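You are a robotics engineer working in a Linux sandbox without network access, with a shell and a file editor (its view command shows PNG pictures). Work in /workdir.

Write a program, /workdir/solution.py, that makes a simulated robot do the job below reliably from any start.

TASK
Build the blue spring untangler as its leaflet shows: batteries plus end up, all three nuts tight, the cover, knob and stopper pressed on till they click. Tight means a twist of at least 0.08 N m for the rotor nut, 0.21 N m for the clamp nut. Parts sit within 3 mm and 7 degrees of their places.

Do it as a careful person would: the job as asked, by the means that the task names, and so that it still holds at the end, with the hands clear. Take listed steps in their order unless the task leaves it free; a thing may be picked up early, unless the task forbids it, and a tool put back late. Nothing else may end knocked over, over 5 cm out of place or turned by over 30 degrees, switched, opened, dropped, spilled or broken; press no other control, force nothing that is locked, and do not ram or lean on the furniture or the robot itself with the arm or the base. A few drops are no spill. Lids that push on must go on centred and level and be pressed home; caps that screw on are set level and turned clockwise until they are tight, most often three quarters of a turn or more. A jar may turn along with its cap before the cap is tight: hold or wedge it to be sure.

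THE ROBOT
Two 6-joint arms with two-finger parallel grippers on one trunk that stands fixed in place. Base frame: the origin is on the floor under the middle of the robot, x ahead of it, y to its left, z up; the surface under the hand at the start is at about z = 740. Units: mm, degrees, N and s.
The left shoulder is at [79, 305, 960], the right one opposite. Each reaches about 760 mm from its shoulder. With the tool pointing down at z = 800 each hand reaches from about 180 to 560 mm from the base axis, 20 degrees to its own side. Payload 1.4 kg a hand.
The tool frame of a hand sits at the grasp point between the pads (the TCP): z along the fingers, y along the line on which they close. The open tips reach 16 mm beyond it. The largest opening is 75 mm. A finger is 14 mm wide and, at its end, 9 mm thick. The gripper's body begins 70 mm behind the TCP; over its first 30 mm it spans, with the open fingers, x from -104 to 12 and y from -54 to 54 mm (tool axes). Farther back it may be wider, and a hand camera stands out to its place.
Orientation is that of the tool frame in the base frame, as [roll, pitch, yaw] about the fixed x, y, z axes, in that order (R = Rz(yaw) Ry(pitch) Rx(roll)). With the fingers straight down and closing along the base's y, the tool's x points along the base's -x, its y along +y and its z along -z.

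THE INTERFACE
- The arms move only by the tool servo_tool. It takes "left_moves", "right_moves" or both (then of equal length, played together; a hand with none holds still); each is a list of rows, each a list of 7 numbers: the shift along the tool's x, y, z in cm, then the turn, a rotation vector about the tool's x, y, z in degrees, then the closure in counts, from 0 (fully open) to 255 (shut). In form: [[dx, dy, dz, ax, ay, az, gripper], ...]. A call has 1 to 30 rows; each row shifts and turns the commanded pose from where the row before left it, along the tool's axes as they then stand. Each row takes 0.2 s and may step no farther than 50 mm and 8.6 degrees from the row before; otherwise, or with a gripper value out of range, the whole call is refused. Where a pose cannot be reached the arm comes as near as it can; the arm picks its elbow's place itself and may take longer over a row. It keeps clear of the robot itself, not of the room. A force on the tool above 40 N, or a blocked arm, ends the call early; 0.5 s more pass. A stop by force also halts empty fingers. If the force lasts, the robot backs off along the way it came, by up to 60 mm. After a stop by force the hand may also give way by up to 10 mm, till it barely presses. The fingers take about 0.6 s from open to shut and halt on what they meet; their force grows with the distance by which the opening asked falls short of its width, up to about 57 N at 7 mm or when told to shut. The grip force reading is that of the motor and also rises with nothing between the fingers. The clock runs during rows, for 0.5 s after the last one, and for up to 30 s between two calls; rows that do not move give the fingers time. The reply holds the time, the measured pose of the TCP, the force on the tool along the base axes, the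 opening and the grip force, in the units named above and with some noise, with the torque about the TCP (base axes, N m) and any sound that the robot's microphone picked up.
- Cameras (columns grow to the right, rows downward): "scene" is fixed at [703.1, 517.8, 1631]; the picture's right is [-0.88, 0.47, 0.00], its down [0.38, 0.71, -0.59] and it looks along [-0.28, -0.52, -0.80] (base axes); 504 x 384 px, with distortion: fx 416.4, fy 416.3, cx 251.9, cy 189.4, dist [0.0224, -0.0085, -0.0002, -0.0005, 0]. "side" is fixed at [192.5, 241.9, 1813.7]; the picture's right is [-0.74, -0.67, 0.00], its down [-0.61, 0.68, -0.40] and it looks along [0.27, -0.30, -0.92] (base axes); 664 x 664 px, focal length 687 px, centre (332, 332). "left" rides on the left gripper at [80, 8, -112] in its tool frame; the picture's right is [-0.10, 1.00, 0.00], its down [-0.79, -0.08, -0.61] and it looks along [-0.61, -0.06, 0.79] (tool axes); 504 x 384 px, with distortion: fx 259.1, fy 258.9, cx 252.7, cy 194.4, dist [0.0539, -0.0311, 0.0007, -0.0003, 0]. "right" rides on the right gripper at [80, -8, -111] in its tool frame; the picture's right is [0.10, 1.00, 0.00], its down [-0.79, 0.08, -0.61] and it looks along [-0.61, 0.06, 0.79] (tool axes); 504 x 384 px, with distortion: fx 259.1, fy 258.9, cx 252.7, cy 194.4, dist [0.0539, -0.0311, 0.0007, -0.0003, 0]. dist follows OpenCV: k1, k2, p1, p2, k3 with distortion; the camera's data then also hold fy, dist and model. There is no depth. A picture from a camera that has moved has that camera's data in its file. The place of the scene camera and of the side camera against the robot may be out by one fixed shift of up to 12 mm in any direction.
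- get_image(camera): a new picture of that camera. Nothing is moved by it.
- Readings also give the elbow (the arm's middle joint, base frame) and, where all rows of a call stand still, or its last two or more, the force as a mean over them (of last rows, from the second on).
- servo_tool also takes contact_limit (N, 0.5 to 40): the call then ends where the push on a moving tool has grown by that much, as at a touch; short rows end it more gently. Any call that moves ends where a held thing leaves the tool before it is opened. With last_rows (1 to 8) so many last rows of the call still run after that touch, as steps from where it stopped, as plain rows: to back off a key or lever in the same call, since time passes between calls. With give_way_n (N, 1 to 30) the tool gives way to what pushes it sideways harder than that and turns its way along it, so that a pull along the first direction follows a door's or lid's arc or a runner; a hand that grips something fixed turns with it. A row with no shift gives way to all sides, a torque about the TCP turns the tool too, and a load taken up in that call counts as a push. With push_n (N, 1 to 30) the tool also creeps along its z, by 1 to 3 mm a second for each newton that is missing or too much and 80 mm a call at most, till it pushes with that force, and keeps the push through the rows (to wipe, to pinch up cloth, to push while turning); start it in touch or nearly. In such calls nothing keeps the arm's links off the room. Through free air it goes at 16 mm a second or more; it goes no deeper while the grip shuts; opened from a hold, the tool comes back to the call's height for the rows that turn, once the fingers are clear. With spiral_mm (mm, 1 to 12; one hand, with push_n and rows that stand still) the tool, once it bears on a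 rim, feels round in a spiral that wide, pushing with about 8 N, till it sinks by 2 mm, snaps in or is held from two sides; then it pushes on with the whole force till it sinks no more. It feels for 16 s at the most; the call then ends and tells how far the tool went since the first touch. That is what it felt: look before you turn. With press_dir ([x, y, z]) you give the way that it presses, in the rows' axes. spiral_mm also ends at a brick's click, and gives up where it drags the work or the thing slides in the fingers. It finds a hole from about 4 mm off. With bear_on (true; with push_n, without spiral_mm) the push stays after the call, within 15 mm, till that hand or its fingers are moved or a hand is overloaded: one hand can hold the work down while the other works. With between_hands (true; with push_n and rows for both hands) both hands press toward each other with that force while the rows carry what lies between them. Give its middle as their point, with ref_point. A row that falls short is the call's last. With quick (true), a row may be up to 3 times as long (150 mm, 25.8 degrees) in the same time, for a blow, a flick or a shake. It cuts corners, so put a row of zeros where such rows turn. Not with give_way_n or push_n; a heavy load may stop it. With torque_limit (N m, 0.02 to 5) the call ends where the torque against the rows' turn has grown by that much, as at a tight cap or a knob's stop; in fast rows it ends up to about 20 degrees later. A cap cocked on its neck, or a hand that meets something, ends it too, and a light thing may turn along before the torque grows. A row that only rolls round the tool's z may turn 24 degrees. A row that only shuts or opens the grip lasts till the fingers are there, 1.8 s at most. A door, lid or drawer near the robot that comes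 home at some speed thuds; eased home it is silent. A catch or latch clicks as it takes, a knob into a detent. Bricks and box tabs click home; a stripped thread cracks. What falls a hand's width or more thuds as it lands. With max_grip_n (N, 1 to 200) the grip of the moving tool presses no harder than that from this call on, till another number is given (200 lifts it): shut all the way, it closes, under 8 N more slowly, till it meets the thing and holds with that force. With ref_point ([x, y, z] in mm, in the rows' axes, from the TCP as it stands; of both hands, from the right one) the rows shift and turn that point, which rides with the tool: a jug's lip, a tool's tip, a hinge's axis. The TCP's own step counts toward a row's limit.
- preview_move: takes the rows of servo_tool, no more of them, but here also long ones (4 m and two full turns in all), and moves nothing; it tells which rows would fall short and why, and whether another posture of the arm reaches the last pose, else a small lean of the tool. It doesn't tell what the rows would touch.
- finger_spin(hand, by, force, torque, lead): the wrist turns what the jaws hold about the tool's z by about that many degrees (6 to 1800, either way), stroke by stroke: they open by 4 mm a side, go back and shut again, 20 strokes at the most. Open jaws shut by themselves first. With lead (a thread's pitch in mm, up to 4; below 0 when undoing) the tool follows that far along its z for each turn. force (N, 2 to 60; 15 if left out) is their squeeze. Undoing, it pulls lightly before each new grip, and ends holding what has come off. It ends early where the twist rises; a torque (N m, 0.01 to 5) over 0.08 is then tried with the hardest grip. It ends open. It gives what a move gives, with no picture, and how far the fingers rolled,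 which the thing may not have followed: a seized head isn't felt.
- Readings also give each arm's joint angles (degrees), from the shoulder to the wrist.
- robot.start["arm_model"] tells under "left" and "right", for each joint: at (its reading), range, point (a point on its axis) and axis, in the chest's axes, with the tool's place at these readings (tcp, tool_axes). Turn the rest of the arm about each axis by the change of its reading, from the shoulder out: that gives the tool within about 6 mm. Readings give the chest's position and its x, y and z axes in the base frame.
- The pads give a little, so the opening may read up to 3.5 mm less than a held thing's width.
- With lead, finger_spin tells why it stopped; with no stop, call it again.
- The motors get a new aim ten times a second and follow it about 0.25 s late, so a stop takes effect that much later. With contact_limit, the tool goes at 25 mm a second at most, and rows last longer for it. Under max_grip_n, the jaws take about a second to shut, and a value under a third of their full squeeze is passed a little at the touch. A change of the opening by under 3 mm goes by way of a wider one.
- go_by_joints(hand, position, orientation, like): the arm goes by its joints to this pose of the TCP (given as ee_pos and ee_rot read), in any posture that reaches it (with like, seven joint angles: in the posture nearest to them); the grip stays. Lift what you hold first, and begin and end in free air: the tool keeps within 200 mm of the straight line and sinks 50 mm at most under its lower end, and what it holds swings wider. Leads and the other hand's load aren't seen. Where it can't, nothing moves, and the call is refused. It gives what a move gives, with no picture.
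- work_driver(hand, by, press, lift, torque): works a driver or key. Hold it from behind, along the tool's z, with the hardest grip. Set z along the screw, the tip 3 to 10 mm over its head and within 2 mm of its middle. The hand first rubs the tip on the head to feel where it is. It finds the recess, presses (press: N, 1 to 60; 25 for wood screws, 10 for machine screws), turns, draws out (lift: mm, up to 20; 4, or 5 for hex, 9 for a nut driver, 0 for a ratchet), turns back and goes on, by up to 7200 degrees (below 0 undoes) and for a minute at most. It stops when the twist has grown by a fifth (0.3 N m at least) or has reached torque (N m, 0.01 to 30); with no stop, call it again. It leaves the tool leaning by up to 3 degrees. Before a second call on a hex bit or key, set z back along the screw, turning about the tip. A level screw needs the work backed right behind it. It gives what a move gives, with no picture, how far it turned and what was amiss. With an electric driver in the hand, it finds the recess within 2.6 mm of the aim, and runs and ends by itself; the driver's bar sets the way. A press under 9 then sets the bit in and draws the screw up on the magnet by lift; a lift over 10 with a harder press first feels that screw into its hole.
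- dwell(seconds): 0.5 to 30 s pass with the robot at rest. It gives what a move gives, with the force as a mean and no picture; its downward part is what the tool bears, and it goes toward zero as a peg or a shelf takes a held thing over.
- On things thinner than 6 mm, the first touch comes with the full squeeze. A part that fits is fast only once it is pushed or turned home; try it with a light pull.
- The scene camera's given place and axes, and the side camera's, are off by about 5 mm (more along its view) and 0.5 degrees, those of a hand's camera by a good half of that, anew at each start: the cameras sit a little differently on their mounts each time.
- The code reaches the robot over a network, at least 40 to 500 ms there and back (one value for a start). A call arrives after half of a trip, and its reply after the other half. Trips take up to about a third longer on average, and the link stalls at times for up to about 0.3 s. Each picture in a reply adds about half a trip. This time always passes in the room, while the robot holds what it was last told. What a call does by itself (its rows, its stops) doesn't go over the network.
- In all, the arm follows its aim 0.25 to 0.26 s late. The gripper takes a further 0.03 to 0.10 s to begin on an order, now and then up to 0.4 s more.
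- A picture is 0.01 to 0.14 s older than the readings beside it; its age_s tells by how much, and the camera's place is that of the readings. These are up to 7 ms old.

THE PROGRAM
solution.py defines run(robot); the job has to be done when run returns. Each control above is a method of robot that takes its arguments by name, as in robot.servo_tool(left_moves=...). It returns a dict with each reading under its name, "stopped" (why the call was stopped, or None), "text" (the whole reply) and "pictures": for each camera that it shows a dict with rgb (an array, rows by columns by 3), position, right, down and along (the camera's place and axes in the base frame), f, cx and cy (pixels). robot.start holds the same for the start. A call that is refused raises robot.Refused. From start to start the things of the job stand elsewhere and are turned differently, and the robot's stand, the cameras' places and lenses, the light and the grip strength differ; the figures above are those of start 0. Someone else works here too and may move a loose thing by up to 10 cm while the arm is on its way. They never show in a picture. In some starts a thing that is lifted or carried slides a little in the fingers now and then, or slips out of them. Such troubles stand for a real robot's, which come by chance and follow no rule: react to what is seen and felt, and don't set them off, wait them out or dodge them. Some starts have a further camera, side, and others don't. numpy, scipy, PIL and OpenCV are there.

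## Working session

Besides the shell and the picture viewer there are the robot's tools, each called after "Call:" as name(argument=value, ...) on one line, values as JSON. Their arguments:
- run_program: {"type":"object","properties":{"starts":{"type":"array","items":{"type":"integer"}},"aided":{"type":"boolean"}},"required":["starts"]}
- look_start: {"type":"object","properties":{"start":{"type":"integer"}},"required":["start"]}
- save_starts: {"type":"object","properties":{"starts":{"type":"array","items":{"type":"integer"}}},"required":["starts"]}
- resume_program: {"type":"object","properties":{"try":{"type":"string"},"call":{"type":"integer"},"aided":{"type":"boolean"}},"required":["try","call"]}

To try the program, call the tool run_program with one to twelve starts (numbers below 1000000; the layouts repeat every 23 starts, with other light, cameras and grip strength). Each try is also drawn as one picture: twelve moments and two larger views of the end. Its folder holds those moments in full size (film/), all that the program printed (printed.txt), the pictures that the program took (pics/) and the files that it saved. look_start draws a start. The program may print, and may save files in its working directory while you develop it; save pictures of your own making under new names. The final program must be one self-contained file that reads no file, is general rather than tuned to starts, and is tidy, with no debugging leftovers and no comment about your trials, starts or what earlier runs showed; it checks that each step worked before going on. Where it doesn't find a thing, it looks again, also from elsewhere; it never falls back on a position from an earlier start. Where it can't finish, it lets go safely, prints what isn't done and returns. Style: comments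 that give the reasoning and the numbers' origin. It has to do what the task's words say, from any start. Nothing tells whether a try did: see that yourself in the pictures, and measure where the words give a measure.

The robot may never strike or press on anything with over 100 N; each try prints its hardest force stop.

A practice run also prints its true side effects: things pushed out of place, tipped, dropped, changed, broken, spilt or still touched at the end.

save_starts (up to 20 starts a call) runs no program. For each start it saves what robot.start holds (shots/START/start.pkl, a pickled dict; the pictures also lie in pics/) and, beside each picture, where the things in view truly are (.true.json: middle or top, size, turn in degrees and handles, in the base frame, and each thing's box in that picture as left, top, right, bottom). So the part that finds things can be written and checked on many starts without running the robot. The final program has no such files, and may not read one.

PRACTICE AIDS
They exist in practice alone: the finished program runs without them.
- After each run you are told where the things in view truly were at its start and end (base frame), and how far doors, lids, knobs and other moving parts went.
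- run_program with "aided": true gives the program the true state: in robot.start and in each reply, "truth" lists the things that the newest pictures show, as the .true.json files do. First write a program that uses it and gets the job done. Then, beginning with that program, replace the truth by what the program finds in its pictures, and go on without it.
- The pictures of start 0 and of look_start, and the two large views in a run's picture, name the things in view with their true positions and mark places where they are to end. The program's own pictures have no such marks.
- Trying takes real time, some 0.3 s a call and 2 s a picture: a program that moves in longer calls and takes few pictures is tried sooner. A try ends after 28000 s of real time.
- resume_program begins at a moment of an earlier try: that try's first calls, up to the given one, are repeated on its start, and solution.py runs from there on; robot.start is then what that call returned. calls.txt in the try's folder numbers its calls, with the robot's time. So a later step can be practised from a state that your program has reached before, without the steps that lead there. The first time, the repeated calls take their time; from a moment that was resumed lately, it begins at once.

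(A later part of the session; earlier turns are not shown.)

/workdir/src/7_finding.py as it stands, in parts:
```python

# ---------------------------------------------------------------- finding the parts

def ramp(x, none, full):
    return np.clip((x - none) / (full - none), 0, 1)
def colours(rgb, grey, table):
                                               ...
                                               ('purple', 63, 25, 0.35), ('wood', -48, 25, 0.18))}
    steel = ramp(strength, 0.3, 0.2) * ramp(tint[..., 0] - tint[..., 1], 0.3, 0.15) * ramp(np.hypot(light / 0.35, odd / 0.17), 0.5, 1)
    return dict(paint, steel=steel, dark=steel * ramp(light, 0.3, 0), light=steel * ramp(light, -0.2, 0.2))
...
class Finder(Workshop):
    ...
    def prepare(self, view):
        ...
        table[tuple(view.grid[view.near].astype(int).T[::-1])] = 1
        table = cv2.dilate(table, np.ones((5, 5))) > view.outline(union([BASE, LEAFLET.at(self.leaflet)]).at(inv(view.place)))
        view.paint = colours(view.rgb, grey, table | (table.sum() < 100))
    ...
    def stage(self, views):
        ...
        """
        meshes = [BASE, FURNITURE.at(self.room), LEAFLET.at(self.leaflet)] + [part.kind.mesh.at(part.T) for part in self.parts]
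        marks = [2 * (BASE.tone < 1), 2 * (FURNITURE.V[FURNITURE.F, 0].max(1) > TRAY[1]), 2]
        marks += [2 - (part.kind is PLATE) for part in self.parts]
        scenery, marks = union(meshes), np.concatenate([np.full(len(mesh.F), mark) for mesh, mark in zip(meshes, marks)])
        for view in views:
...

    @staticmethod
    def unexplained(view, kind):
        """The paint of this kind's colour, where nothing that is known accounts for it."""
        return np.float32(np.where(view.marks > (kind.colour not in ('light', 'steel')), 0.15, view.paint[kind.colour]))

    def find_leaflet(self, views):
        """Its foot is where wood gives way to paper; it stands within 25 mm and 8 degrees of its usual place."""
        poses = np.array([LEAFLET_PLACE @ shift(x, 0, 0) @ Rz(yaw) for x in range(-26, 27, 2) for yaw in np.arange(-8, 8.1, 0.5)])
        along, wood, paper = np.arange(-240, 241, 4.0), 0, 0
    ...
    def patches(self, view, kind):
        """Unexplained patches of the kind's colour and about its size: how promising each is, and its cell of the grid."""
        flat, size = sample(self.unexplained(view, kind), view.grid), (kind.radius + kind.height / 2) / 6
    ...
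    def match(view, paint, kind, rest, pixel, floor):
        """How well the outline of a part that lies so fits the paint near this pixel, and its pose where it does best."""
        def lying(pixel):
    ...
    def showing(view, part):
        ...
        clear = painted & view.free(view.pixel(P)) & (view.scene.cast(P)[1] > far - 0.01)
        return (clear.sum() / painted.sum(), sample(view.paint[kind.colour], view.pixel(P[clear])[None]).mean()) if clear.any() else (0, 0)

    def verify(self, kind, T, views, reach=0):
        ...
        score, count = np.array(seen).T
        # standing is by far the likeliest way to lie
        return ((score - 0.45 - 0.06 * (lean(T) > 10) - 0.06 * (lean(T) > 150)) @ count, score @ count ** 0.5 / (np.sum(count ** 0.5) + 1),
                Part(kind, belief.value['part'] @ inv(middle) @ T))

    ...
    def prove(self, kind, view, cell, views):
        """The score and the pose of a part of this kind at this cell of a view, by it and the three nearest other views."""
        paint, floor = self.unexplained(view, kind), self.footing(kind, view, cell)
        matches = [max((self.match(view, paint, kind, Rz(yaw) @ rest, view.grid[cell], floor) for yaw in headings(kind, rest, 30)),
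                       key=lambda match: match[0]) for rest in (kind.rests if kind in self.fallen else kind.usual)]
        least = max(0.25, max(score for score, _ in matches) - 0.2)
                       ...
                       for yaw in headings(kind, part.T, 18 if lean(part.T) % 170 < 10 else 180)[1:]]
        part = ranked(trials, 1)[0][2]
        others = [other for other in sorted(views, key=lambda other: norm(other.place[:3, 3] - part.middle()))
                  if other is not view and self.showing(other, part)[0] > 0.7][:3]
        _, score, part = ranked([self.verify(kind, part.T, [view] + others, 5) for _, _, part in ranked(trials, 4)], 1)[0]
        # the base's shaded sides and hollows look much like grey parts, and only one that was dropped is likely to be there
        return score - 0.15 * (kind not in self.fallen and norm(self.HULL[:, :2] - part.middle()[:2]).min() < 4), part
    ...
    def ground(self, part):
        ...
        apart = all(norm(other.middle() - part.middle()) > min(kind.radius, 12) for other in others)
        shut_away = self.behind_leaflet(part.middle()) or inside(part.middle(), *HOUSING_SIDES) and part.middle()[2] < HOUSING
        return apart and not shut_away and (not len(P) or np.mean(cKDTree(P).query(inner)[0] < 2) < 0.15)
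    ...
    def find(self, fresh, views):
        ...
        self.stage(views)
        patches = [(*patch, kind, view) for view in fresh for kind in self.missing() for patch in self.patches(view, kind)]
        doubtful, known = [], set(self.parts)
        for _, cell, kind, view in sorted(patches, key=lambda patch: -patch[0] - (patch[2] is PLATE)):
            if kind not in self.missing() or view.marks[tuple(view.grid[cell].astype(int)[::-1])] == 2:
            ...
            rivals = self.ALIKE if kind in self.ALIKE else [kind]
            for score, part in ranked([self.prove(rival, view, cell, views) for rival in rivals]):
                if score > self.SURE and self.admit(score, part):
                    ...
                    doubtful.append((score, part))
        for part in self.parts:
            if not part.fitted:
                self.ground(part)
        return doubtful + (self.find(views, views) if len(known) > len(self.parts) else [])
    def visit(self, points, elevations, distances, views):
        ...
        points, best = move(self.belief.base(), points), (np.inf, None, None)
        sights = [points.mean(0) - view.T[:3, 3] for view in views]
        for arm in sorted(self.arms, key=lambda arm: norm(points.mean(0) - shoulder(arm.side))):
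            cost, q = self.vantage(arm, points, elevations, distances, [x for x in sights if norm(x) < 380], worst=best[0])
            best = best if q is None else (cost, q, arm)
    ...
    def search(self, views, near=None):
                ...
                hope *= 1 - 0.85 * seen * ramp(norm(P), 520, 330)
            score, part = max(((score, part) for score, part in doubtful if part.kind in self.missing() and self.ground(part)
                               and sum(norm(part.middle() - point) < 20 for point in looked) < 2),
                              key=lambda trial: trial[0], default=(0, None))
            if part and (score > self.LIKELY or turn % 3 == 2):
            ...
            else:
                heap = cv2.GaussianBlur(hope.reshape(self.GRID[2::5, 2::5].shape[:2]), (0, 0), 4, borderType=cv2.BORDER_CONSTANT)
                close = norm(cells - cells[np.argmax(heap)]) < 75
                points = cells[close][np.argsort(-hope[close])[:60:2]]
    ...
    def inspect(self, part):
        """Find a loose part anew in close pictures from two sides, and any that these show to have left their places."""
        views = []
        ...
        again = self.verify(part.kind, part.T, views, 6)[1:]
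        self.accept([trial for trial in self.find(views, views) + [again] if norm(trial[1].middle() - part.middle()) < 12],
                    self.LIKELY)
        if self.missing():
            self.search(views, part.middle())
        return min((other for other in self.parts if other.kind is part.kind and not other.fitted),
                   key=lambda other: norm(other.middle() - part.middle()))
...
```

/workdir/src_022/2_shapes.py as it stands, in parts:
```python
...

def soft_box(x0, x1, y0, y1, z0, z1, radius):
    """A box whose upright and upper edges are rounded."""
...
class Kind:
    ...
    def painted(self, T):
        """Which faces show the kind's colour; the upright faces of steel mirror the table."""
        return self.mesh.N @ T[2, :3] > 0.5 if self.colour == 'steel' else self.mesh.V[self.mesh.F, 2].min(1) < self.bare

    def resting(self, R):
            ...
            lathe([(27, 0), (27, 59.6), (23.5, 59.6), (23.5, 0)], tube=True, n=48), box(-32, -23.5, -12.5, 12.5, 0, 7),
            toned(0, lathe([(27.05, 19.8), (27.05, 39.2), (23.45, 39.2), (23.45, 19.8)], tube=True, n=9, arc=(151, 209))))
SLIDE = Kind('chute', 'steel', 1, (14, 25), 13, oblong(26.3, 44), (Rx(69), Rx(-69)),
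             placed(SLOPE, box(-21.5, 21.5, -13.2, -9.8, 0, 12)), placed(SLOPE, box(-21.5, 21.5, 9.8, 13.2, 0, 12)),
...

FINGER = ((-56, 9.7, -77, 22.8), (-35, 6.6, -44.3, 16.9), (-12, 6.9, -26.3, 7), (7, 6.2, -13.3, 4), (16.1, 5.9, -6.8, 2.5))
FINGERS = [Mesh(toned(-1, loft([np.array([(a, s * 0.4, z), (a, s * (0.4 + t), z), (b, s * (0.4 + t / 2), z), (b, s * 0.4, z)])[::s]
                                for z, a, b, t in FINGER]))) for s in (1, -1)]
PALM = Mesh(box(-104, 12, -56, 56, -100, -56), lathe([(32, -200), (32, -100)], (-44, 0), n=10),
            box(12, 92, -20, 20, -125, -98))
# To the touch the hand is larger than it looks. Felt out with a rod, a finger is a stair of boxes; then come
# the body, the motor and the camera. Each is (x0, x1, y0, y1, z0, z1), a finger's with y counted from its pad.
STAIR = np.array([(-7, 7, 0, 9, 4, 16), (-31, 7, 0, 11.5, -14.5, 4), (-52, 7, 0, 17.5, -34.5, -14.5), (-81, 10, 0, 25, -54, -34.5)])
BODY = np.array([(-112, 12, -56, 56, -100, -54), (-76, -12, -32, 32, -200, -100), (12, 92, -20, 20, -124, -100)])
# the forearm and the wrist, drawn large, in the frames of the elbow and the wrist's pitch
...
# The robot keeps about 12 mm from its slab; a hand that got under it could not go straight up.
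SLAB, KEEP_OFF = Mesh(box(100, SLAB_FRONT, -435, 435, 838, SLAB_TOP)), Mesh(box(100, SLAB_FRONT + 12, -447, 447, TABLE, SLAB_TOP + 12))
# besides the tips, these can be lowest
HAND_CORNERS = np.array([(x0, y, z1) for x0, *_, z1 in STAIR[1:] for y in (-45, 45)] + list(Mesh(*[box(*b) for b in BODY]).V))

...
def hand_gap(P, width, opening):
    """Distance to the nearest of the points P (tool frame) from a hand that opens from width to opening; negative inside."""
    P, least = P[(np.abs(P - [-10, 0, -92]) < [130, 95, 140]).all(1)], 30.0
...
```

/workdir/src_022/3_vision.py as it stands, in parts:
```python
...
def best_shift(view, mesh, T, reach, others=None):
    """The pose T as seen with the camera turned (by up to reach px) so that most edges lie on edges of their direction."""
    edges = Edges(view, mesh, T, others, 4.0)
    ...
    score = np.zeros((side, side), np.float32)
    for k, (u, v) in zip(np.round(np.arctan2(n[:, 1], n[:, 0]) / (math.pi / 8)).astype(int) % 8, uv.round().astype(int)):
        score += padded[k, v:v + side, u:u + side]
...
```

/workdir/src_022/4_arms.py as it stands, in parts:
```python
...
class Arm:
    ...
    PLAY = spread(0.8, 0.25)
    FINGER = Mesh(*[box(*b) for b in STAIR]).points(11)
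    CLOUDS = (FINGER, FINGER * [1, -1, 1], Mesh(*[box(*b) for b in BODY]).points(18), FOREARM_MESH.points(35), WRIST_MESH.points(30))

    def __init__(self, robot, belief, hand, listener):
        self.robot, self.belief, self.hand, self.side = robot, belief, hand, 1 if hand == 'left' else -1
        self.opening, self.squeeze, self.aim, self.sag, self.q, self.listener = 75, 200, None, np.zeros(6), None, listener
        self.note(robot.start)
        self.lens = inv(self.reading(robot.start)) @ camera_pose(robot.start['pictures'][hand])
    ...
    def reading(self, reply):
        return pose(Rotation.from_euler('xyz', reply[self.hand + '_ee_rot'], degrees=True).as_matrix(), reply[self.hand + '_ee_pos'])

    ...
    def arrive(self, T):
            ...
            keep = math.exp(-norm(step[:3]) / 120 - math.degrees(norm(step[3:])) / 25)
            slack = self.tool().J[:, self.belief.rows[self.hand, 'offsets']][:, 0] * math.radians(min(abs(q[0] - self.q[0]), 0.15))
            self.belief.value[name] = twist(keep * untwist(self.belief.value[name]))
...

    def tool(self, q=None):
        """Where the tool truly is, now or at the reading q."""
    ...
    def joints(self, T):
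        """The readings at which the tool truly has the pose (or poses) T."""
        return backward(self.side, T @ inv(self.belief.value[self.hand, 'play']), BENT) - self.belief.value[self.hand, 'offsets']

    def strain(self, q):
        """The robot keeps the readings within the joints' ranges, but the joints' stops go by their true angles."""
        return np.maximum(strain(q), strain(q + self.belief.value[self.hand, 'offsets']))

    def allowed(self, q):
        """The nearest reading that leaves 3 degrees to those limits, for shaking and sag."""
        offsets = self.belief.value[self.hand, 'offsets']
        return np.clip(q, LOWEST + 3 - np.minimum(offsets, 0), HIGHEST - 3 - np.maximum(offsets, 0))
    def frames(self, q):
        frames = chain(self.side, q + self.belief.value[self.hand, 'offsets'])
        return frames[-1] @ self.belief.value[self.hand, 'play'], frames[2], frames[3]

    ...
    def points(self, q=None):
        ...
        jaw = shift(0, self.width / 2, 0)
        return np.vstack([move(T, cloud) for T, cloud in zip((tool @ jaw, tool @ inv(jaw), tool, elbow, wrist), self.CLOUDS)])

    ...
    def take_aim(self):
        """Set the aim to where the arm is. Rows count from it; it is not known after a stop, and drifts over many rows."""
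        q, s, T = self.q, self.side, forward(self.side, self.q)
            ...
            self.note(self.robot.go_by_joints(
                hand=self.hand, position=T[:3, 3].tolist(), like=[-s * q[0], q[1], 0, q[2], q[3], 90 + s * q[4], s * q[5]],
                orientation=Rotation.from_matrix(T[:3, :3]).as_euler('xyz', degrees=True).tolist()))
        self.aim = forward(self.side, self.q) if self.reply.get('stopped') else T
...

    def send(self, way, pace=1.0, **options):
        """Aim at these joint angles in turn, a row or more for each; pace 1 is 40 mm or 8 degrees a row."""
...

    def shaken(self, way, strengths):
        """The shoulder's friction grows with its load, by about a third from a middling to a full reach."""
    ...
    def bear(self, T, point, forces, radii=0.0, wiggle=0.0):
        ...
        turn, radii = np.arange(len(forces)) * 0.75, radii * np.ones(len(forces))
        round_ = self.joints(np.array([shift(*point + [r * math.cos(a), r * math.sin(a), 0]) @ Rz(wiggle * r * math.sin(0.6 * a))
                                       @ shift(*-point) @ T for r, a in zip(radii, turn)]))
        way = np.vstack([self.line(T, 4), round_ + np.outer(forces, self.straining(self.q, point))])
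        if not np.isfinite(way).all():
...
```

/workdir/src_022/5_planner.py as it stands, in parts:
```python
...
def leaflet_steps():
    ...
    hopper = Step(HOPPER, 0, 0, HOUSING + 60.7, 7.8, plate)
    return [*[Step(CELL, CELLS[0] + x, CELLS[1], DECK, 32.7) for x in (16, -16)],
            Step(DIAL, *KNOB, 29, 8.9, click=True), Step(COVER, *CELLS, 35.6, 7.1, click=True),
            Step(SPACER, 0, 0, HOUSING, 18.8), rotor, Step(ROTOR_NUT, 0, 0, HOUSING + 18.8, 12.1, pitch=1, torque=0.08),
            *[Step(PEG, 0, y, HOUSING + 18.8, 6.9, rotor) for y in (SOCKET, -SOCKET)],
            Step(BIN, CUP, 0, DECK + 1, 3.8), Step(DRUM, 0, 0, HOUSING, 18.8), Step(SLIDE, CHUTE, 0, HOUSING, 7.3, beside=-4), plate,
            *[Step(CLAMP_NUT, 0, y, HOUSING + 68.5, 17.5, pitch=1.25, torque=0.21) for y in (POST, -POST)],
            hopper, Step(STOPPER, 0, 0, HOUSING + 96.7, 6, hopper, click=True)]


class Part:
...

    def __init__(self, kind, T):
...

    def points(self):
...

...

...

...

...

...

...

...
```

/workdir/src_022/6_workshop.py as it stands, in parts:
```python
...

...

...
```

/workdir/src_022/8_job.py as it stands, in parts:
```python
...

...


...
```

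```bash
cd /workdir; cp -r src src_022b; cat > h3.py <<'E'
from ed import *
# ---- shapes
sub('2','''        return self.mesh.N @ T[2, :3] > 0.5 if self.colour == 'steel' else self.mesh.V[self.mesh.F, 2].min(1) < self.bare
''','''        if self.colour == 'steel':
            return self.mesh.N @ T[2, :3] > 0.5
        return self.mesh.V[self.mesh.F, 2].min(1) < self.bare
''')
sub('2','''(23.45, 19.8)], tube=True, n=9, arc=(151, 209))))''','''(23.45, 19.8)],
                           tube=True, n=9, arc=(151, 209))))''')
between('2','FINGER = ((-56','PALM = ','''FINGER = ((-56, 9.7, -77, 22.8), (-35, 6.6, -44.3, 16.9), (-12, 6.9, -26.3, 7), (7, 6.2, -13.3, 4),
          (16.1, 5.9, -6.8, 2.5))
SECTIONS = np.array([[(a, 0.4, z), (a, 0.4 + t, z), (b, 0.4 + t / 2, z), (b, 0.4, z)] for z, a, b, t in FINGER])
FINGERS = [Mesh(toned(-1, loft(SECTIONS[:, ::side] * [1, side, 1]))) for side in (1, -1)]
''')
sub('2','''(-52, 7, 0, 17.5, -34.5, -14.5), (-81,''','''(-52, 7, 0, 17.5, -34.5, -14.5),
                  (-81,''')
sub('2','''SLAB, KEEP_OFF = Mesh(box(100, SLAB_FRONT, -435, 435, 838, SLAB_TOP)), Mesh(box(''','''SLAB = Mesh(box(100, SLAB_FRONT, -435, 435, 838, SLAB_TOP))
KEEP_OFF = Mesh(box(''')
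sub('2','''HAND_CORNERS = np.array([(x0, y, z1) for x0, *_, z1 in STAIR[1:] for y in (-45, 45)] + list(Mesh(*[box(*b) for b in BODY]).V))''',
'''HAND_CORNERS = np.vstack([[(x0, y, z1) for x0, *_, z1 in STAIR[1:] for y in (-45, 45)], boxes(BODY).V])''')
sub('2','''def soft_box(''','''def boxes(bounds):
    return Mesh(*[box(*row) for row in bounds])


def soft_box(''')
sub('2','''"""Distance to the nearest of the points P (tool frame) from a hand that opens from width to opening; negative inside."""''',
'''"""How far a hand that opens from width to opening keeps from the points P (tool frame); negative inside."""''')
# ---- vision
sub('3','''"""The pose T as seen with the camera turned (by up to reach px) so that most edges lie on edges of their direction."""''',
'''"""The pose T with the camera turned, by up to reach px, so that most edges lie on edges of their direction."""''')
sub('3','''    for k, (u, v) in zip(np.round(np.arctan2(n[:, 1], n[:, 0]) / (math.pi / 8)).astype(int) % 8, uv.round().astype(int)):''',
'''    directions = np.round(np.arctan2(n[:, 1], n[:, 0]) / (math.pi / 8)).astype(int) % 8
    for k, (u, v) in zip(directions, uv.round().astype(int)):''')
# ---- arms
sub('4','''    FINGER = Mesh(*[box(*b) for b in STAIR]).points(11)
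    CLOUDS = (FINGER, FINGER * [1, -1, 1], Mesh(*[box(*b) for b in BODY]).points(18), FOREARM_MESH.points(35), WRIST_MESH.points(30))''',
'''    JAW = boxes(STAIR).points(11)
    CLOUDS = (JAW, JAW * [1, -1, 1], boxes(BODY).points(18), FOREARM_MESH.points(35), WRIST_MESH.points(30))''')
sub('4','''        self.robot, self.belief, self.hand, self.side = robot, belief, hand, 1 if hand == 'left' else -1
        self.opening, self.squeeze, self.aim, self.sag, self.q, self.listener = 75, 200, None, np.zeros(6), None, listener
''','''        self.robot, self.belief, self.listener = robot, belief, listener
        self.hand, self.side = hand, 1 if hand == 'left' else -1
        self.opening, self.squeeze, self.aim, self.sag, self.q = 75, 200, None, np.zeros(6), None
''')
sub('4','''        return pose(Rotation.from_euler('xyz', reply[self.hand + '_ee_rot'], degrees=True).as_matrix(), reply[self.hand + '_ee_pos'])''',
'''        turn = Rotation.from_euler('xyz', reply[self.hand + '_ee_rot'], degrees=True)
        return pose(turn.as_matrix(), reply[self.hand + '_ee_pos'])''')
sub('4','''            slack = self.tool().J[:, self.belief.rows[self.hand, 'offsets']][:, 0] * math.radians(min(abs(q[0] - self.q[0]), 0.15))''',
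'''            yawing = self.tool().J[:, self.belief.rows[self.hand, 'offsets']][:, 0]
            slack = yawing * math.radians(min(abs(q[0] - self.q[0]), 0.15))''')
sub('4','''        return backward(self.side, T @ inv(self.belief.value[self.hand, 'play']), BENT) - self.belief.value[self.hand, 'offsets']''',
'''        return backward(self.side, T @ inv(self.error('play')), BENT) - self.error('offsets')''')
sub('4','''    def tool(self, q=None):''','''    def error(self, name):
        return self.belief.value[self.hand, name]

    def tool(self, q=None):''')
sub('4',"strain(q + self.belief.value[self.hand, 'offsets'])","strain(q + self.error('offsets'))")
sub('4',"offsets = self.belief.value[self.hand, 'offsets']","offsets = self.error('offsets')")
sub('4',"q + self.belief.value[self.hand, 'offsets'])","q + self.error('offsets'))")
sub('4',"frames[-1] @ self.belief.value[self.hand, 'play']","frames[-1] @ self.error('play')")
sub('4','''        return np.vstack([move(T, cloud) for T, cloud in zip((tool @ jaw, tool @ inv(jaw), tool, elbow, wrist), self.CLOUDS)])''',
'''        return np.vstack(list(map(move, (tool @ jaw, tool @ inv(jaw), tool, elbow, wrist), self.CLOUDS)))''')
sub('4','''"""Set the aim to where the arm is. Rows count from it; it is not known after a stop, and drifts over many rows."""''',
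'''"""Set the aim to where the arm is. Rows count from it; it is unknown after a stop, and drifts with many rows."""''')
sub('4','''                hand=self.hand, position=T[:3, 3].tolist(), like=[-s * q[0], q[1], 0, q[2], q[3], 90 + s * q[4], s * q[5]],
''','''                hand=self.hand, like=[-s * q[0], q[1], 0, q[2], q[3], 90 + s * q[4], s * q[5]],
                position=T[:3, 3].tolist(),
''')
between('4','''    def send(self, way, pace=1.0, **options):''','''    def shaken(self''','''    def aims(self, way, pace):
        """Tool poses along a way of joint angles, one or more for each; at pace 1, 40 mm or 8 degrees apart at most."""
        aims, last = [], backward(self.side, self.aim)
        for q in way:
            rates = [jacobian(self.side, x, forward(self.side, x)[:3, 3]) @ (q - last) for x in (last, q)]
            far, turn = norm(np.reshape(rates, (2, 2, 3))).max(0)
            n = max(math.ceil(max(math.radians(far) / 40, turn / 8.2, np.abs(q - last).max() / 10) / pace), 1)
            aims += [forward(self.side, last + (q - last) * k / n) for k in range(1, n + 1)]
            last = q
        return aims

    def send(self, way, pace=1.0):
        """Aim at these joint angles in turn, in calls of 30 rows."""
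        if self.aim is None:
            self.take_aim()
        aims, closure = self.aims(way, pace), round(255 * max(1 - self.opening / 75, 0))
        steps = [untwist(inv(a) @ b) for a, b in zip([self.aim] + aims, aims)]
        rows = [np.r_[x[:3] / 10, np.degrees(x[3:])].round(5).tolist() + [closure] for x in steps]
        for first in range(0, len(rows), 30):
            self.note(self.robot.servo_tool(max_grip_n=self.squeeze, **{self.hand + '_moves': rows[first:first + 30]}))
            trouble = self.reply['stopped'] or 'would meet' in self.reply['text'] and 'it would meet the robot'
            if trouble:
                self.aim = None
                raise (Slip if 'left the tool' in trouble else Setback)(f'the {self.hand} arm was stopped: {trouble}')
            self.aim = aims[:first + 30][-1]

''')
sub('4','''        round_ = self.joints(np.array([shift(*point + [r * math.cos(a), r * math.sin(a), 0]) @ Rz(wiggle * r * math.sin(0.6 * a))
                                       @ shift(*-point) @ T for r, a in zip(radii, turn)]))
        way = np.vstack([self.line(T, 4), round_ + np.outer(forces, self.straining(self.q, point))])''',
'''        moves = [shift(r * math.cos(a), r * math.sin(a), 0) @ Rz(wiggle * r * math.sin(0.6 * a))
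                 for r, a in zip(radii, turn)]
        circling = self.joints(shift(*point) @ moves @ shift(*-point) @ T)
        way = np.vstack([self.line(T, 4), circling + np.outer(forces, self.straining(self.q, point))])''')
# ---- planner
between('5','''    return [*[Step(CELL''','''class Part:''','''    return [*[Step(CELL, CELLS[0] + x, CELLS[1], DECK, 32.7) for x in (16, -16)],
            Step(DIAL, *KNOB, 29, 8.9, click=True),
            Step(COVER, *CELLS, 35.6, 7.1, click=True),
            Step(SPACER, 0, 0, HOUSING, 18.8),
            rotor,
            Step(ROTOR_NUT, 0, 0, HOUSING + 18.8, 12.1, pitch=1, torque=0.08),
            *[Step(PEG, 0, y, HOUSING + 18.8, 6.9, rotor) for y in (SOCKET, -SOCKET)],
            Step(BIN, CUP, 0, DECK + 1, 3.8),
            Step(DRUM, 0, 0, HOUSING, 18.8),
            Step(SLIDE, CHUTE, 0, HOUSING, 7.3, beside=-4),
            plate,
            *[Step(CLAMP_NUT, 0, y, HOUSING + 68.5, 17.5, pitch=1.25, torque=0.21) for y in (POST, -POST)],
            hopper,
            Step(STOPPER, 0, 0, HOUSING + 96.7, 6, hopper, click=True)]


''')
sub('5','''    low = 0.2 if kind.radius < 5 else 2
    at = at[(move(rest, tips)[..., 2].min(1) >= low) & ((tips[..., 2].min(1) >= kind.floor) | (abs(angle) > 35 and lean(rest) > 10))]
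''','''    over_table = move(rest, tips)[..., 2].min(1) >= (0.2 if kind.radius < 5 else 2)
    at = at[over_table & ((tips[..., 2].min(1) >= kind.floor) | (abs(angle) > 35 and lean(rest) > 10))]
''')
sub('5','''        tips = 16 * height[:, 2] - np.abs(height[:, 0]) * 7 - np.abs(height[:, 1]) * (self.width / 2 + 12) + height[:, 3]''',
'''        tips = height @ [0, 0, 16, 1] - np.abs(height[:, 0]) * 7 - np.abs(height[:, 1]) * (self.width / 2 + 12)''')
sub('5','''        self.start, self.end, self.opening, self.release = start.poses[0], end.poses[k], start.opening[a], end.opening[b]''',
'''        self.start, self.opening = start.poses[0], start.opening[a]
        self.end, self.release = end.poses[k], end.opening[b]''')
sub('5','''        kinds = [step.kind for step in self.steps]
        return [kind for kind in dict.fromkeys(kinds) if kinds.count(kind) > sum(part.kind is kind for part in self.parts)]''',
'''        needed, known = [step.kind for step in self.steps], [part.kind for part in self.parts]
        return [kind for kind in dict.fromkeys(needed) if needed.count(kind) > known.count(kind)]''')
sub('5','''        return sum(6 * np.exp(-norm((tools - tool)[:, :3].reshape(-1, 12) * ([3, 3, 3, 0.05] * 3))) for tool in self.failed)''',
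'''        scale = [3, 3, 3, 0.05] * 3  # 20 degrees or 20 mm away, a third of the cost is left
        return sum(6 * np.exp(-norm((tools - tool)[:, :3].reshape(-1, 12) * scale)) for tool in self.failed)''')
sub('5','''        keys = (turns[:, None] * 100 + grips.key) % 36000
        return self.wary([Site(arm, kind, self.world(T) @ Rz(turns), grips.G, grips.width, obstacles, keys) for arm in self.arms])''',
'''        """For each arm, the site where the part is put down, turned by any of the turns."""
        poses, keys = self.world(T) @ Rz(turns), (turns[:, None] * 100 + grips.key) % 36000
        return self.wary([Site(arm, kind, poses, grips.G, grips.width, obstacles, keys) for arm in self.arms])''')
sub('5','''        return min(min(site.cheapest(grips.cost)[1], default=np.inf) for site in self.sites(part, part.T, grips, obstacles))''',
'''        sites = self.sites(part, part.T, grips, obstacles)
        return min(min(site.cheapest(grips.cost)[1], default=np.inf) for site in sites)''')
sub('5','''        cost = (np.maximum(45 - room, 0) / 10) ** 2 + np.where((room < 12) | (norm(grid - part.T[:3, 3]) < 5), np.inf, 0)
        found = []''','''        found, cost = [], (np.maximum(45 - room, 0) / 10) ** 2
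        cost[(room < 12) | (norm(grid - part.T[:3, 3]) < 5)] = np.inf''')
sub('5','''        return [shift(-5, 8, COVER.height) @ step.seat for step in self.steps if free and step.kind is COVER and step.part]''',
'''        covers = [step.seat for step in self.steps if step.kind is COVER and step.part]
        return [shift(-5, 8, COVER.height) @ seat for seat in covers if free]''')
sub('5','''        starts, seats = self.sites(part, T, grips, obstacles), self.ends(kind, seat, standing, obstacles, symmetries(kind))''',
'''        starts = self.sites(part, T, grips, obstacles)
        seats = self.ends(kind, seat, standing, obstacles, symmetries(kind))''')
sub('5','''            ways += [(first.cost, part, first, False)] if first else [(direct.cost, part, direct, True)] if direct else []''',
'''            way = first or direct
            ways += [(way.cost, part, way, way is direct)] if way else []''')
sub('5','''            for other in [part] + [other for other in self.parts if other is not part and not other.fitted and part.gap(other) < 60]:''',
'''            for other in [part] + [other for other in self.unfitted(part) if part.gap(other) < 60]:''')
sub('5','''    def obstacles(self, *without''','''    def unfitted(self, *without):
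        return [part for part in self.parts if not part.fitted and part not in without]

    def obstacles(self, *without''')
sub('5','''        for other in self.parts:
            if other is not part and not other.fitted and norm(other.T[:2, 3] - part.T[:2, 3]) < 100:''','''        for other in self.unfitted(part):
            if norm(other.T[:2, 3] - part.T[:2, 3]) < 100:''')
sub('5','''        seat, obstacles, grips, best = self.seat(step), self.obstacles(step.part), Grips(step.kind, np.eye(4)), (np.inf,)
        grips, turns = grips.only(grips.key < 100), np.arange(0, 360, 5)''','''        seat, obstacles, grips = self.seat(step), self.obstacles(step.part), Grips(step.kind, np.eye(4))
        grips, turns, best = grips.only(grips.key < 100), np.arange(0, 360, 5), (np.inf,)''')
sub('5','''        for part in self.parts:
            if not part.fitted and part.T[0, 3] > 40 and abs(part.T[1, 3]) < 120 and not any(step.has(part) for step in self.steps):''',
'''        for part in self.unfitted():
            if part.T[0, 3] > 40 and abs(part.T[1, 3]) < 120 and not any(step.has(part) for step in self.steps):''')
sub('5','''            hit = [other for other in self.parts if not other.fitted and other is not part and near.query(other.points()[:, :2])[0].min() < 10]
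            plans.append((self.taking(part, self.obstacles(parts=[], hull=self.HULL + way)) + 5 * len(hit), way, swept, hit))''',
'''            hit = [other for other in self.unfitted(part) if near.query(other.points()[:, :2])[0].min() < 10]
            cost = self.taking(part, self.obstacles(parts=[], hull=self.HULL + way)) + 5 * len(hit)
            plans.append((cost, way, swept, hit))''')
sub('5','''        grips, rest = Grips(HANDLE, np.eye(4)), self.HULL[(np.abs(self.HULL - HANDLE_PLACE[:3, 3]).max(1) > 29) | (self.HULL[:, 2] < DECK + 1)]''',
'''        grips = Grips(HANDLE, np.eye(4))
        rest = self.HULL[(np.abs(self.HULL - HANDLE_PLACE[:3, 3]).max(1) > 29) | (self.HULL[:, 2] < DECK + 1)]''')
sub('5','''        built, loose = [], [part for part in self.parts if not part.fitted]
        for step in self.steps:
            for part in loose if not step.part else ():''','''        built = []
        for step in self.steps:
            for part in () if step.part else self.unfitted():''')
# ---- workshop
sub('6','''        belief = Belief('base', 'part', *[(hand, what) for hand in ('left', 'right') for what in ('offsets', 'mount', 'play')])
        super().__init__(belief, [Arm(robot, belief, hand, self.listen) for hand in ('left', 'right')])''',
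'''        hands = ('left', 'right')
        belief = Belief('base', 'part', *[(hand, error) for hand in hands for error in ('offsets', 'mount', 'play')])
        super().__init__(belief, [Arm(robot, belief, hand, self.listen) for hand in hands])''')
sub('6','''        return union([BASE] + [part.kind.mesh.at(part.T) for part in self.parts if part.fitted and part is not self.focus])''',
'''        return union([BASE] + [part.mesh() for part in self.parts if part.fitted and part is not self.focus])''')
sub('5','''    def points(self):
        return move(self.T, self.kind.points)
''','''    def mesh(self):
        return self.kind.mesh.at(self.T)

    def points(self):
        return move(self.T, self.kind.points)
''')
sub('6','''        moved = [view.pixel(move(expected @ twist(x), corners)) for x in np.vstack([np.zeros(6), np.linalg.cholesky(doubt).T])]
        pixels = np.median(norm(norm(np.array(moved[1:]) - moved[0]).T))
        starts = [expected]
        if pixels > 4:
            reach = int(min(3 * pixels, 80))
            starts += [best_shift(view, mesh, Rz(roll) @ expected, reach, scene) for roll in ((-4, 0, 4) if pixels > 12 else (0,))]
''','''        # how far off the mesh may be in the picture says how widely to search
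        moved = np.array([view.pixel(move(expected @ twist(x), corners)) for x in np.linalg.cholesky(doubt).T])
        pixels = np.median(norm(norm(moved - view.pixel(move(expected, corners))).T))
        rolls, reach = (-4, 0, 4) if pixels > 12 else (0,) if pixels > 4 else (), int(min(3 * pixels, 80))
        starts = [expected] + [best_shift(view, mesh, Rz(roll) @ expected, reach, scene) for roll in rolls]
''')
sub('6','''        fit = max((Fit(view, mesh, expected, doubt, scene, start, sigmas, step) for start in starts), key=lambda fit: fit.proof)''',
'''        fits = [Fit(view, mesh, expected, doubt, scene, start, sigmas, step) for start in starts]
        fit = max(fits, key=lambda fit: fit.proof)''')
sub('6','''"""Fit again with this much more doubt about a thing that may have slid; the doubt stays only if the fit is good."""''',
'''"""Fit again with more doubt about a thing that may have slid; the doubt stays only if the fit is good."""''')
sub('6','''            corners, kept = [start, *via, goal], 1
            way = [np.linspace(a, b, 2 + int((np.abs(b - a) / [1.5, 1.5, 2.5, 4, 4, 8]).max()))[1:] for a, b in zip(corners, corners[1:])]''',
'''            corners, kept, stride = [start, *via, goal], 1, [1.5, 1.5, 2.5, 4, 4, 8]  # each some 15 mm at the tool
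            way = [np.linspace(a, b, 2 + int((np.abs(b - a) / stride).max()))[1:] for a, b in zip(corners, corners[1:])]''')
sub('6','''        return best[0], [q for before, q in zip([start] + best[1], best[1]) if min(norm(q - before), norm(q - goal)) > 0.1]''',
'''        kept, via = best
        return kept, [q for before, q in zip([start] + via, via) if min(norm(q - before), norm(q - goal)) > 0.1]''')
sub('6','''"""Go to at least this height over the tool pose T, and higher until there is room all round; returns how high."""''',
'''"""Go this high over the tool pose T, and higher until there is room all round; returns how high."""''')
sub('6','''        target = points.mean(0)
        azimuth, elevation, distance, roll = (x.ravel() for x in np.meshgrid(
            bearing(target - shoulder(arm.side)) + np.arange(-120, 121, 15), elevations, distances, (-45, -20, 0, 20, 45)))''',
'''        target, mate = points.mean(0), self.other(arm)
        azimuths, rolls = bearing(target - shoulder(arm.side)) + np.arange(-120, 121, 15), (-45, -20, 0, 20, 45)
        azimuth, elevation, distance, roll = (x.ravel() for x in np.meshgrid(azimuths, elevations, distances, rolls))''')
sub('6','''cKDTree(self.cargo(self.other(arm), x)).query(tools''','''cKDTree(self.cargo(mate, x)).query(tools''')
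sub('6','''        things = union([self.built().at(self.belief.base())] + self.loose(self.focus) + [self.other(arm).mesh(x) for x in postures[:1]])''',
'''        things = union([self.built().at(self.belief.base()), *self.loose(self.focus), *map(mate.mesh, postures[:1])])''')
sub('6','''        blue = cv2.morphologyEx(((hue > 95) & (hue < 112) & (saturation > 70)).astype(np.uint8), cv2.MORPH_OPEN, np.ones((5, 5)))
        _, _, stats, centres = cv2.connectedComponentsWithStats(blue)''','''        blue = np.uint8((hue > 95) & (hue < 112) & (saturation > 70))
        _, _, stats, centres = cv2.connectedComponentsWithStats(cv2.morphologyEx(blue, cv2.MORPH_OPEN, np.ones((5, 5))))''')
sub('6','''"""To within 15 mm, which is how well the fixed cameras' places are known; if need be with the arms drawn back."""''',
'''"""To within the 15 mm to which the fixed cameras' places are known; if need be with the arms drawn back."""''')
# ---- finding
sub('7','''    steel = ramp(strength, 0.3, 0.2) * ramp(tint[..., 0] - tint[..., 1], 0.3, 0.15) * ramp(np.hypot(light / 0.35, odd / 0.17), 0.5, 1)''',
'''    stands_out = ramp(np.hypot(light / 0.35, odd / 0.17), 0.5, 1)
    steel = ramp(strength, 0.3, 0.2) * ramp(tint[..., 0] - tint[..., 1], 0.3, 0.15) * stands_out''')
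sub('7','''        table = cv2.dilate(table, np.ones((5, 5))) > view.outline(union([BASE, LEAFLET.at(self.leaflet)]).at(inv(view.place)))''',
'''        covered = view.outline((BASE + LEAFLET.at(self.leaflet)).at(inv(view.place)))
        table = cv2.dilate(table, np.ones((5, 5))) > covered''')
sub('7','''LEAFLET.at(self.leaflet)] + [part.kind.mesh.at(part.T) for part in self.parts]''','''LEAFLET.at(self.leaflet)] + [part.mesh() for part in self.parts]''')
sub('7','''        scenery, marks = union(meshes), np.concatenate([np.full(len(mesh.F), mark) for mesh, mark in zip(meshes, marks)])''',
'''        marks = np.concatenate([np.full(len(mesh.F), mark) for mesh, mark in zip(meshes, marks)])
        scenery = union(meshes)''')
sub('7','''        poses = np.array([LEAFLET_PLACE @ shift(x, 0, 0) @ Rz(yaw) for x in range(-26, 27, 2) for yaw in np.arange(-8, 8.1, 0.5)])''',
'''        poses = np.vstack([LEAFLET_PLACE @ shift(x, 0, 0) @ Rz(np.arange(-8, 8.1, 0.5)) for x in range(-26, 27, 2)])''')
sub('7','''"""Unexplained patches of the kind's colour and about its size: how promising each is, and its cell of the grid."""''',
'''"""Unexplained patches of the kind's colour and about its size: how promising each is, and its grid cell."""''')
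sub('7','''"""How well the outline of a part that lies so fits the paint near this pixel, and its pose where it does best."""''',
'''"""How well the outline of a part that lies so fits the paint near this pixel, and its pose where it does."""''')
sub('7','''        return (clear.sum() / painted.sum(), sample(view.paint[kind.colour], view.pixel(P[clear])[None]).mean()) if clear.any() else (0, 0)''',
'''        if not clear.any():
            return 0, 0
        return clear.sum() / painted.sum(), sample(view.paint[kind.colour], view.pixel(P[clear])[None]).mean()''')
sub('7','''        # standing is by far the likeliest way to lie
        return ((score - 0.45 - 0.06 * (lean(T) > 10) - 0.06 * (lean(T) > 150)) @ count, score @ count ** 0.5 / (np.sum(count ** 0.5) + 1),
                Part(kind, belief.value['part'] @ inv(middle) @ T))''',
'''        chance = 0.45 + 0.06 * (lean(T) > 10) + 0.06 * (lean(T) > 150)  # standing is by far the likeliest way to lie
        part = Part(kind, belief.value['part'] @ inv(middle) @ T)
        return (score - chance) @ count, score @ count ** 0.5 / (np.sum(count ** 0.5) + 1), part''')
sub('7','''"""The score and the pose of a part of this kind at this cell of a view, by it and the three nearest other views."""''',
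'''"""The score and the pose of a part of this kind at this cell of a view, by it and the three nearest others."""''')
sub('7','''        matches = [max((self.match(view, paint, kind, Rz(yaw) @ rest, view.grid[cell], floor) for yaw in headings(kind, rest, 30)),
                       key=lambda match: match[0]) for rest in (kind.rests if kind in self.fallen else kind.usual)]''',
'''        matches = [ranked(self.match(view, paint, kind, Rz(yaw) @ rest, view.grid[cell], floor)
                          for yaw in headings(kind, rest, 30))[0]
                   for rest in (kind.rests if kind in self.fallen else kind.usual)]''')
sub('7','''        part = ranked(trials, 1)[0][2]''','''        part = ranked(trials)[0][2]''')
sub('7','''        _, score, part = ranked([self.verify(kind, part.T, [view] + others, 5) for _, _, part in ranked(trials, 4)], 1)[0]
        # the base's shaded sides and hollows look much like grey parts, and only one that was dropped is likely to be there''',
'''        _, score, part = ranked(self.verify(kind, part.T, [view] + others, 5) for _, _, part in ranked(trials, 4))[0]
        # the base's shaded sides and hollows look much like grey parts, and only a dropped one is likely to be there''')
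sub('7','''        shut_away = self.behind_leaflet(part.middle()) or inside(part.middle(), *HOUSING_SIDES) and part.middle()[2] < HOUSING''',
'''        middle = part.middle()
        shut_away = self.behind_leaflet(middle) or inside(middle, *HOUSING_SIDES) and middle[2] < HOUSING''')
sub('7','''        patches = [(*patch, kind, view) for view in fresh for kind in self.missing() for patch in self.patches(view, kind)]''',
'''        patches = [(promise + (kind is PLATE), cell, kind, view)
                   for view in fresh for kind in self.missing() for promise, cell in self.patches(view, kind)]''')
sub('7','''sorted(patches, key=lambda patch: -patch[0] - (patch[2] is PLATE))''','''ranked(patches)''')
sub('7','''ranked([self.prove(rival, view, cell, views) for rival in rivals])''','''ranked(self.prove(rival, view, cell, views) for rival in rivals)''')
sub('7','''        for part in self.parts:
            if not part.fitted:
                self.ground(part)''','''        for part in self.unfitted():
            self.ground(part)''')
sub('7','''        sights = [points.mean(0) - view.T[:3, 3] for view in views]
''','''        sights = [sight for sight in (points.mean(0) - view.T[:3, 3] for view in views) if norm(sight) < 380]
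''')
sub('7','''[x for x in sights if norm(x) < 380], worst''','''sights, worst''')
sub('7','''            score, part = max(((score, part) for score, part in doubtful if part.kind in self.missing() and self.ground(part)
                               and sum(norm(part.middle() - point) < 20 for point in looked) < 2),
                              key=lambda trial: trial[0], default=(0, None))''',
'''            leads = [(score, part) for score, part in doubtful if part.kind in self.missing() and self.ground(part)
                     and sum(norm(part.middle() - point) < 20 for point in looked) < 2]
            score, part = ranked(leads + [(0, None)])[0]''')
sub('7','''                heap = cv2.GaussianBlur(hope.reshape(self.GRID[2::5, 2::5].shape[:2]), (0, 0), 4, borderType=cv2.BORDER_CONSTANT)
''','''                chart = hope.reshape(self.GRID[2::5, 2::5].shape[:2])
                heap = cv2.GaussianBlur(chart, (0, 0), 4, borderType=cv2.BORDER_CONSTANT)
''')
sub('7','''"""Find a loose part anew in close pictures from two sides, and any that these show to have left their places."""''',
'''"""Find a loose part anew in close pictures from two sides, and any that these show to be gone."""''')
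sub('7','''        self.accept([trial for trial in self.find(views, views) + [again] if norm(trial[1].middle() - part.middle()) < 12],
                    self.LIKELY)''','''        doubtful = self.find(views, views) + [again]
        self.accept([trial for trial in doubtful if norm(trial[1].middle() - part.middle()) < 12], self.LIKELY)''')
sub('7','''        return min((other for other in self.parts if other.kind is part.kind and not other.fitted),''','''        return min((other for other in self.unfitted() if other.kind is part.kind),''')
# ---- job
sub('8','''"""Have the open fingers round the nut at the first heading; if they have caught on something, lift them first."""''',
'''"""Have the open fingers round the nut at the first heading; if they have caught, lift them first."""''')
sub('8','''"""So many strokes with a grip of 10 N, which slips short of tight; False once the nut is felt to stay behind."""''',
'''"""So many strokes with a grip of 10 N, which slips short of tight; False once the nut stays behind."""''')
between('8','''    def enough(self, twists):''','''

# ------''','''    @staticmethod
    def proven(twists):
        """The least twist that the last few readings prove; a free nut reads 0.03 N m, and a reading scatters by 0.04."""
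        return max(np.mean(twists[-n:]) - 0.03 - 0.14 / math.sqrt(n) for n in range(2, len(twists) + 1))
''')
sub('8','''                    if self.enough(twists):
                        step.tight = True
''','''                    if self.proven(twists) > 1.15 * step.torque:
                        print(f'The {step.kind.name} is tight: {self.proven(twists):.2f} N m or more.')
                        step.tight = True
''')
sub('8','''"""The least twist that the last few readings prove; a free nut reads 0.03 N m, and a reading scatters by 0.04."""''',
'''"""The least twist that the last few readings prove: a free nut reads 0.03 N m, and each scatters by 0.04."""''')
sub('8','''"""Send the other arm to where it sees the held part at the first of these heights over T, and is clear at all."""''',
'''"""Send the other arm to where it sees the held part at the first of these heights over T, clear at all."""''')
sub('8','''"""Push the held part down at T. One that must be turned right is wiggled: at its rim, by a third of the circling."""''',
'''"""Push the held part down at T. One that must be turned right is wiggled, at its rim by a third as far."""''')
sub('8','''        for force, radius in ((4, 0), (7, 0), (7, 2), (10, 0), (10, 3), (13, 0), (13, 2), (16, 0), (16, 3), (20, 0), (25, 0)):''',
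'''        for force, radius in zip((4, 7, 7, 10, 10, 13, 13, 16, 16, 20, 25), (0, 0, 2, 0, 3, 0, 2, 0, 3, 0, 0)):''')
sub('8','''"""The seats leave about a millimetre of play, so a part that is farther off than a picture's error is not in."""''',
'''"""The seats leave about a millimetre of play, so a part farther off than a picture's error is not in."""''')
sub('8','''"""See that a part let go in its seat sits right: by its click, from where the hands are, or from two other sides."""''',
'''"""See that a part sits right in its seat: by its click, from where the hands are, or from two other sides."""''')
sub('8','''        left = [step.kind.name + ' (not tight)' * step.done() for step in self.steps if not (step.done() and step.tight)]
''','''        left = [step.kind.name + ' (not tight)' * step.done() for step in self.steps
                if not (step.done() and step.tight)]
''')
sub('8','''        part = min((part for part in self.parts if part.kind is step.kind and not part.fitted),''','''        part = min((part for part in self.unfitted() if part.kind is step.kind),''')
sub('8','''        if carry is None or norm(way) < 10:''','''        if carry is None:''')
sub('8','''        self.persist(self.pull_base, lambda: not self.shut_in(), 5)''','''        self.persist(self.pull_base, lambda: norm(self.room[:3, 3]) > 28 or not self.shut_in(), 5)''')
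sub('8','''            raise Hopeless(f'the {step.kind.name} would not go in')
''','''            raise Hopeless(f'the {step.kind.name} would not go in')
        print(f'The {step.kind.name} ' + ('has clicked home.' if step.click else 'is in its place.'))
''')
E
python3 h3.py && awk 'length>120 {print FILENAME":"FNR": "$0}' src/*.py; grep -n "send(" src/*.py | grep "=" | cut -c1-150; cat g7a.txt g7b.txt
```

```text
src/4_arms.py:159:         """Set the aim to where the arm is. Rows count from it; it is unknown after a stop, and drifts with many rows."""
src/4_arms.py:183:    def send(self, way, pace=1.0):
     spacer 0.62 is spacer ring lean 0
     speed knob 0.87 is speed knob lean 0
     spacer 0.68 is speed knob lean 0
     spacer 0.64 is spacer ring lean 0
     speed knob 0.63 is nothing lean 0
     speed knob 0.63 is nothing lean 0
     speed knob 0.50 is nothing lean 0
     spacer 0.78 is spacer ring lean 0
022_start173 12 ok used 2/16 [] 37s
     speed knob 0.52 is spacer ring lean 0
     spacer 0.81 is spacer ring lean 0
     speed knob 0.74 is speed knob lean 0
021_start138 0 ok used 6/6 ['drum 0.89 [ -71.7 -343.7   29.8] off 10'] 54s
```

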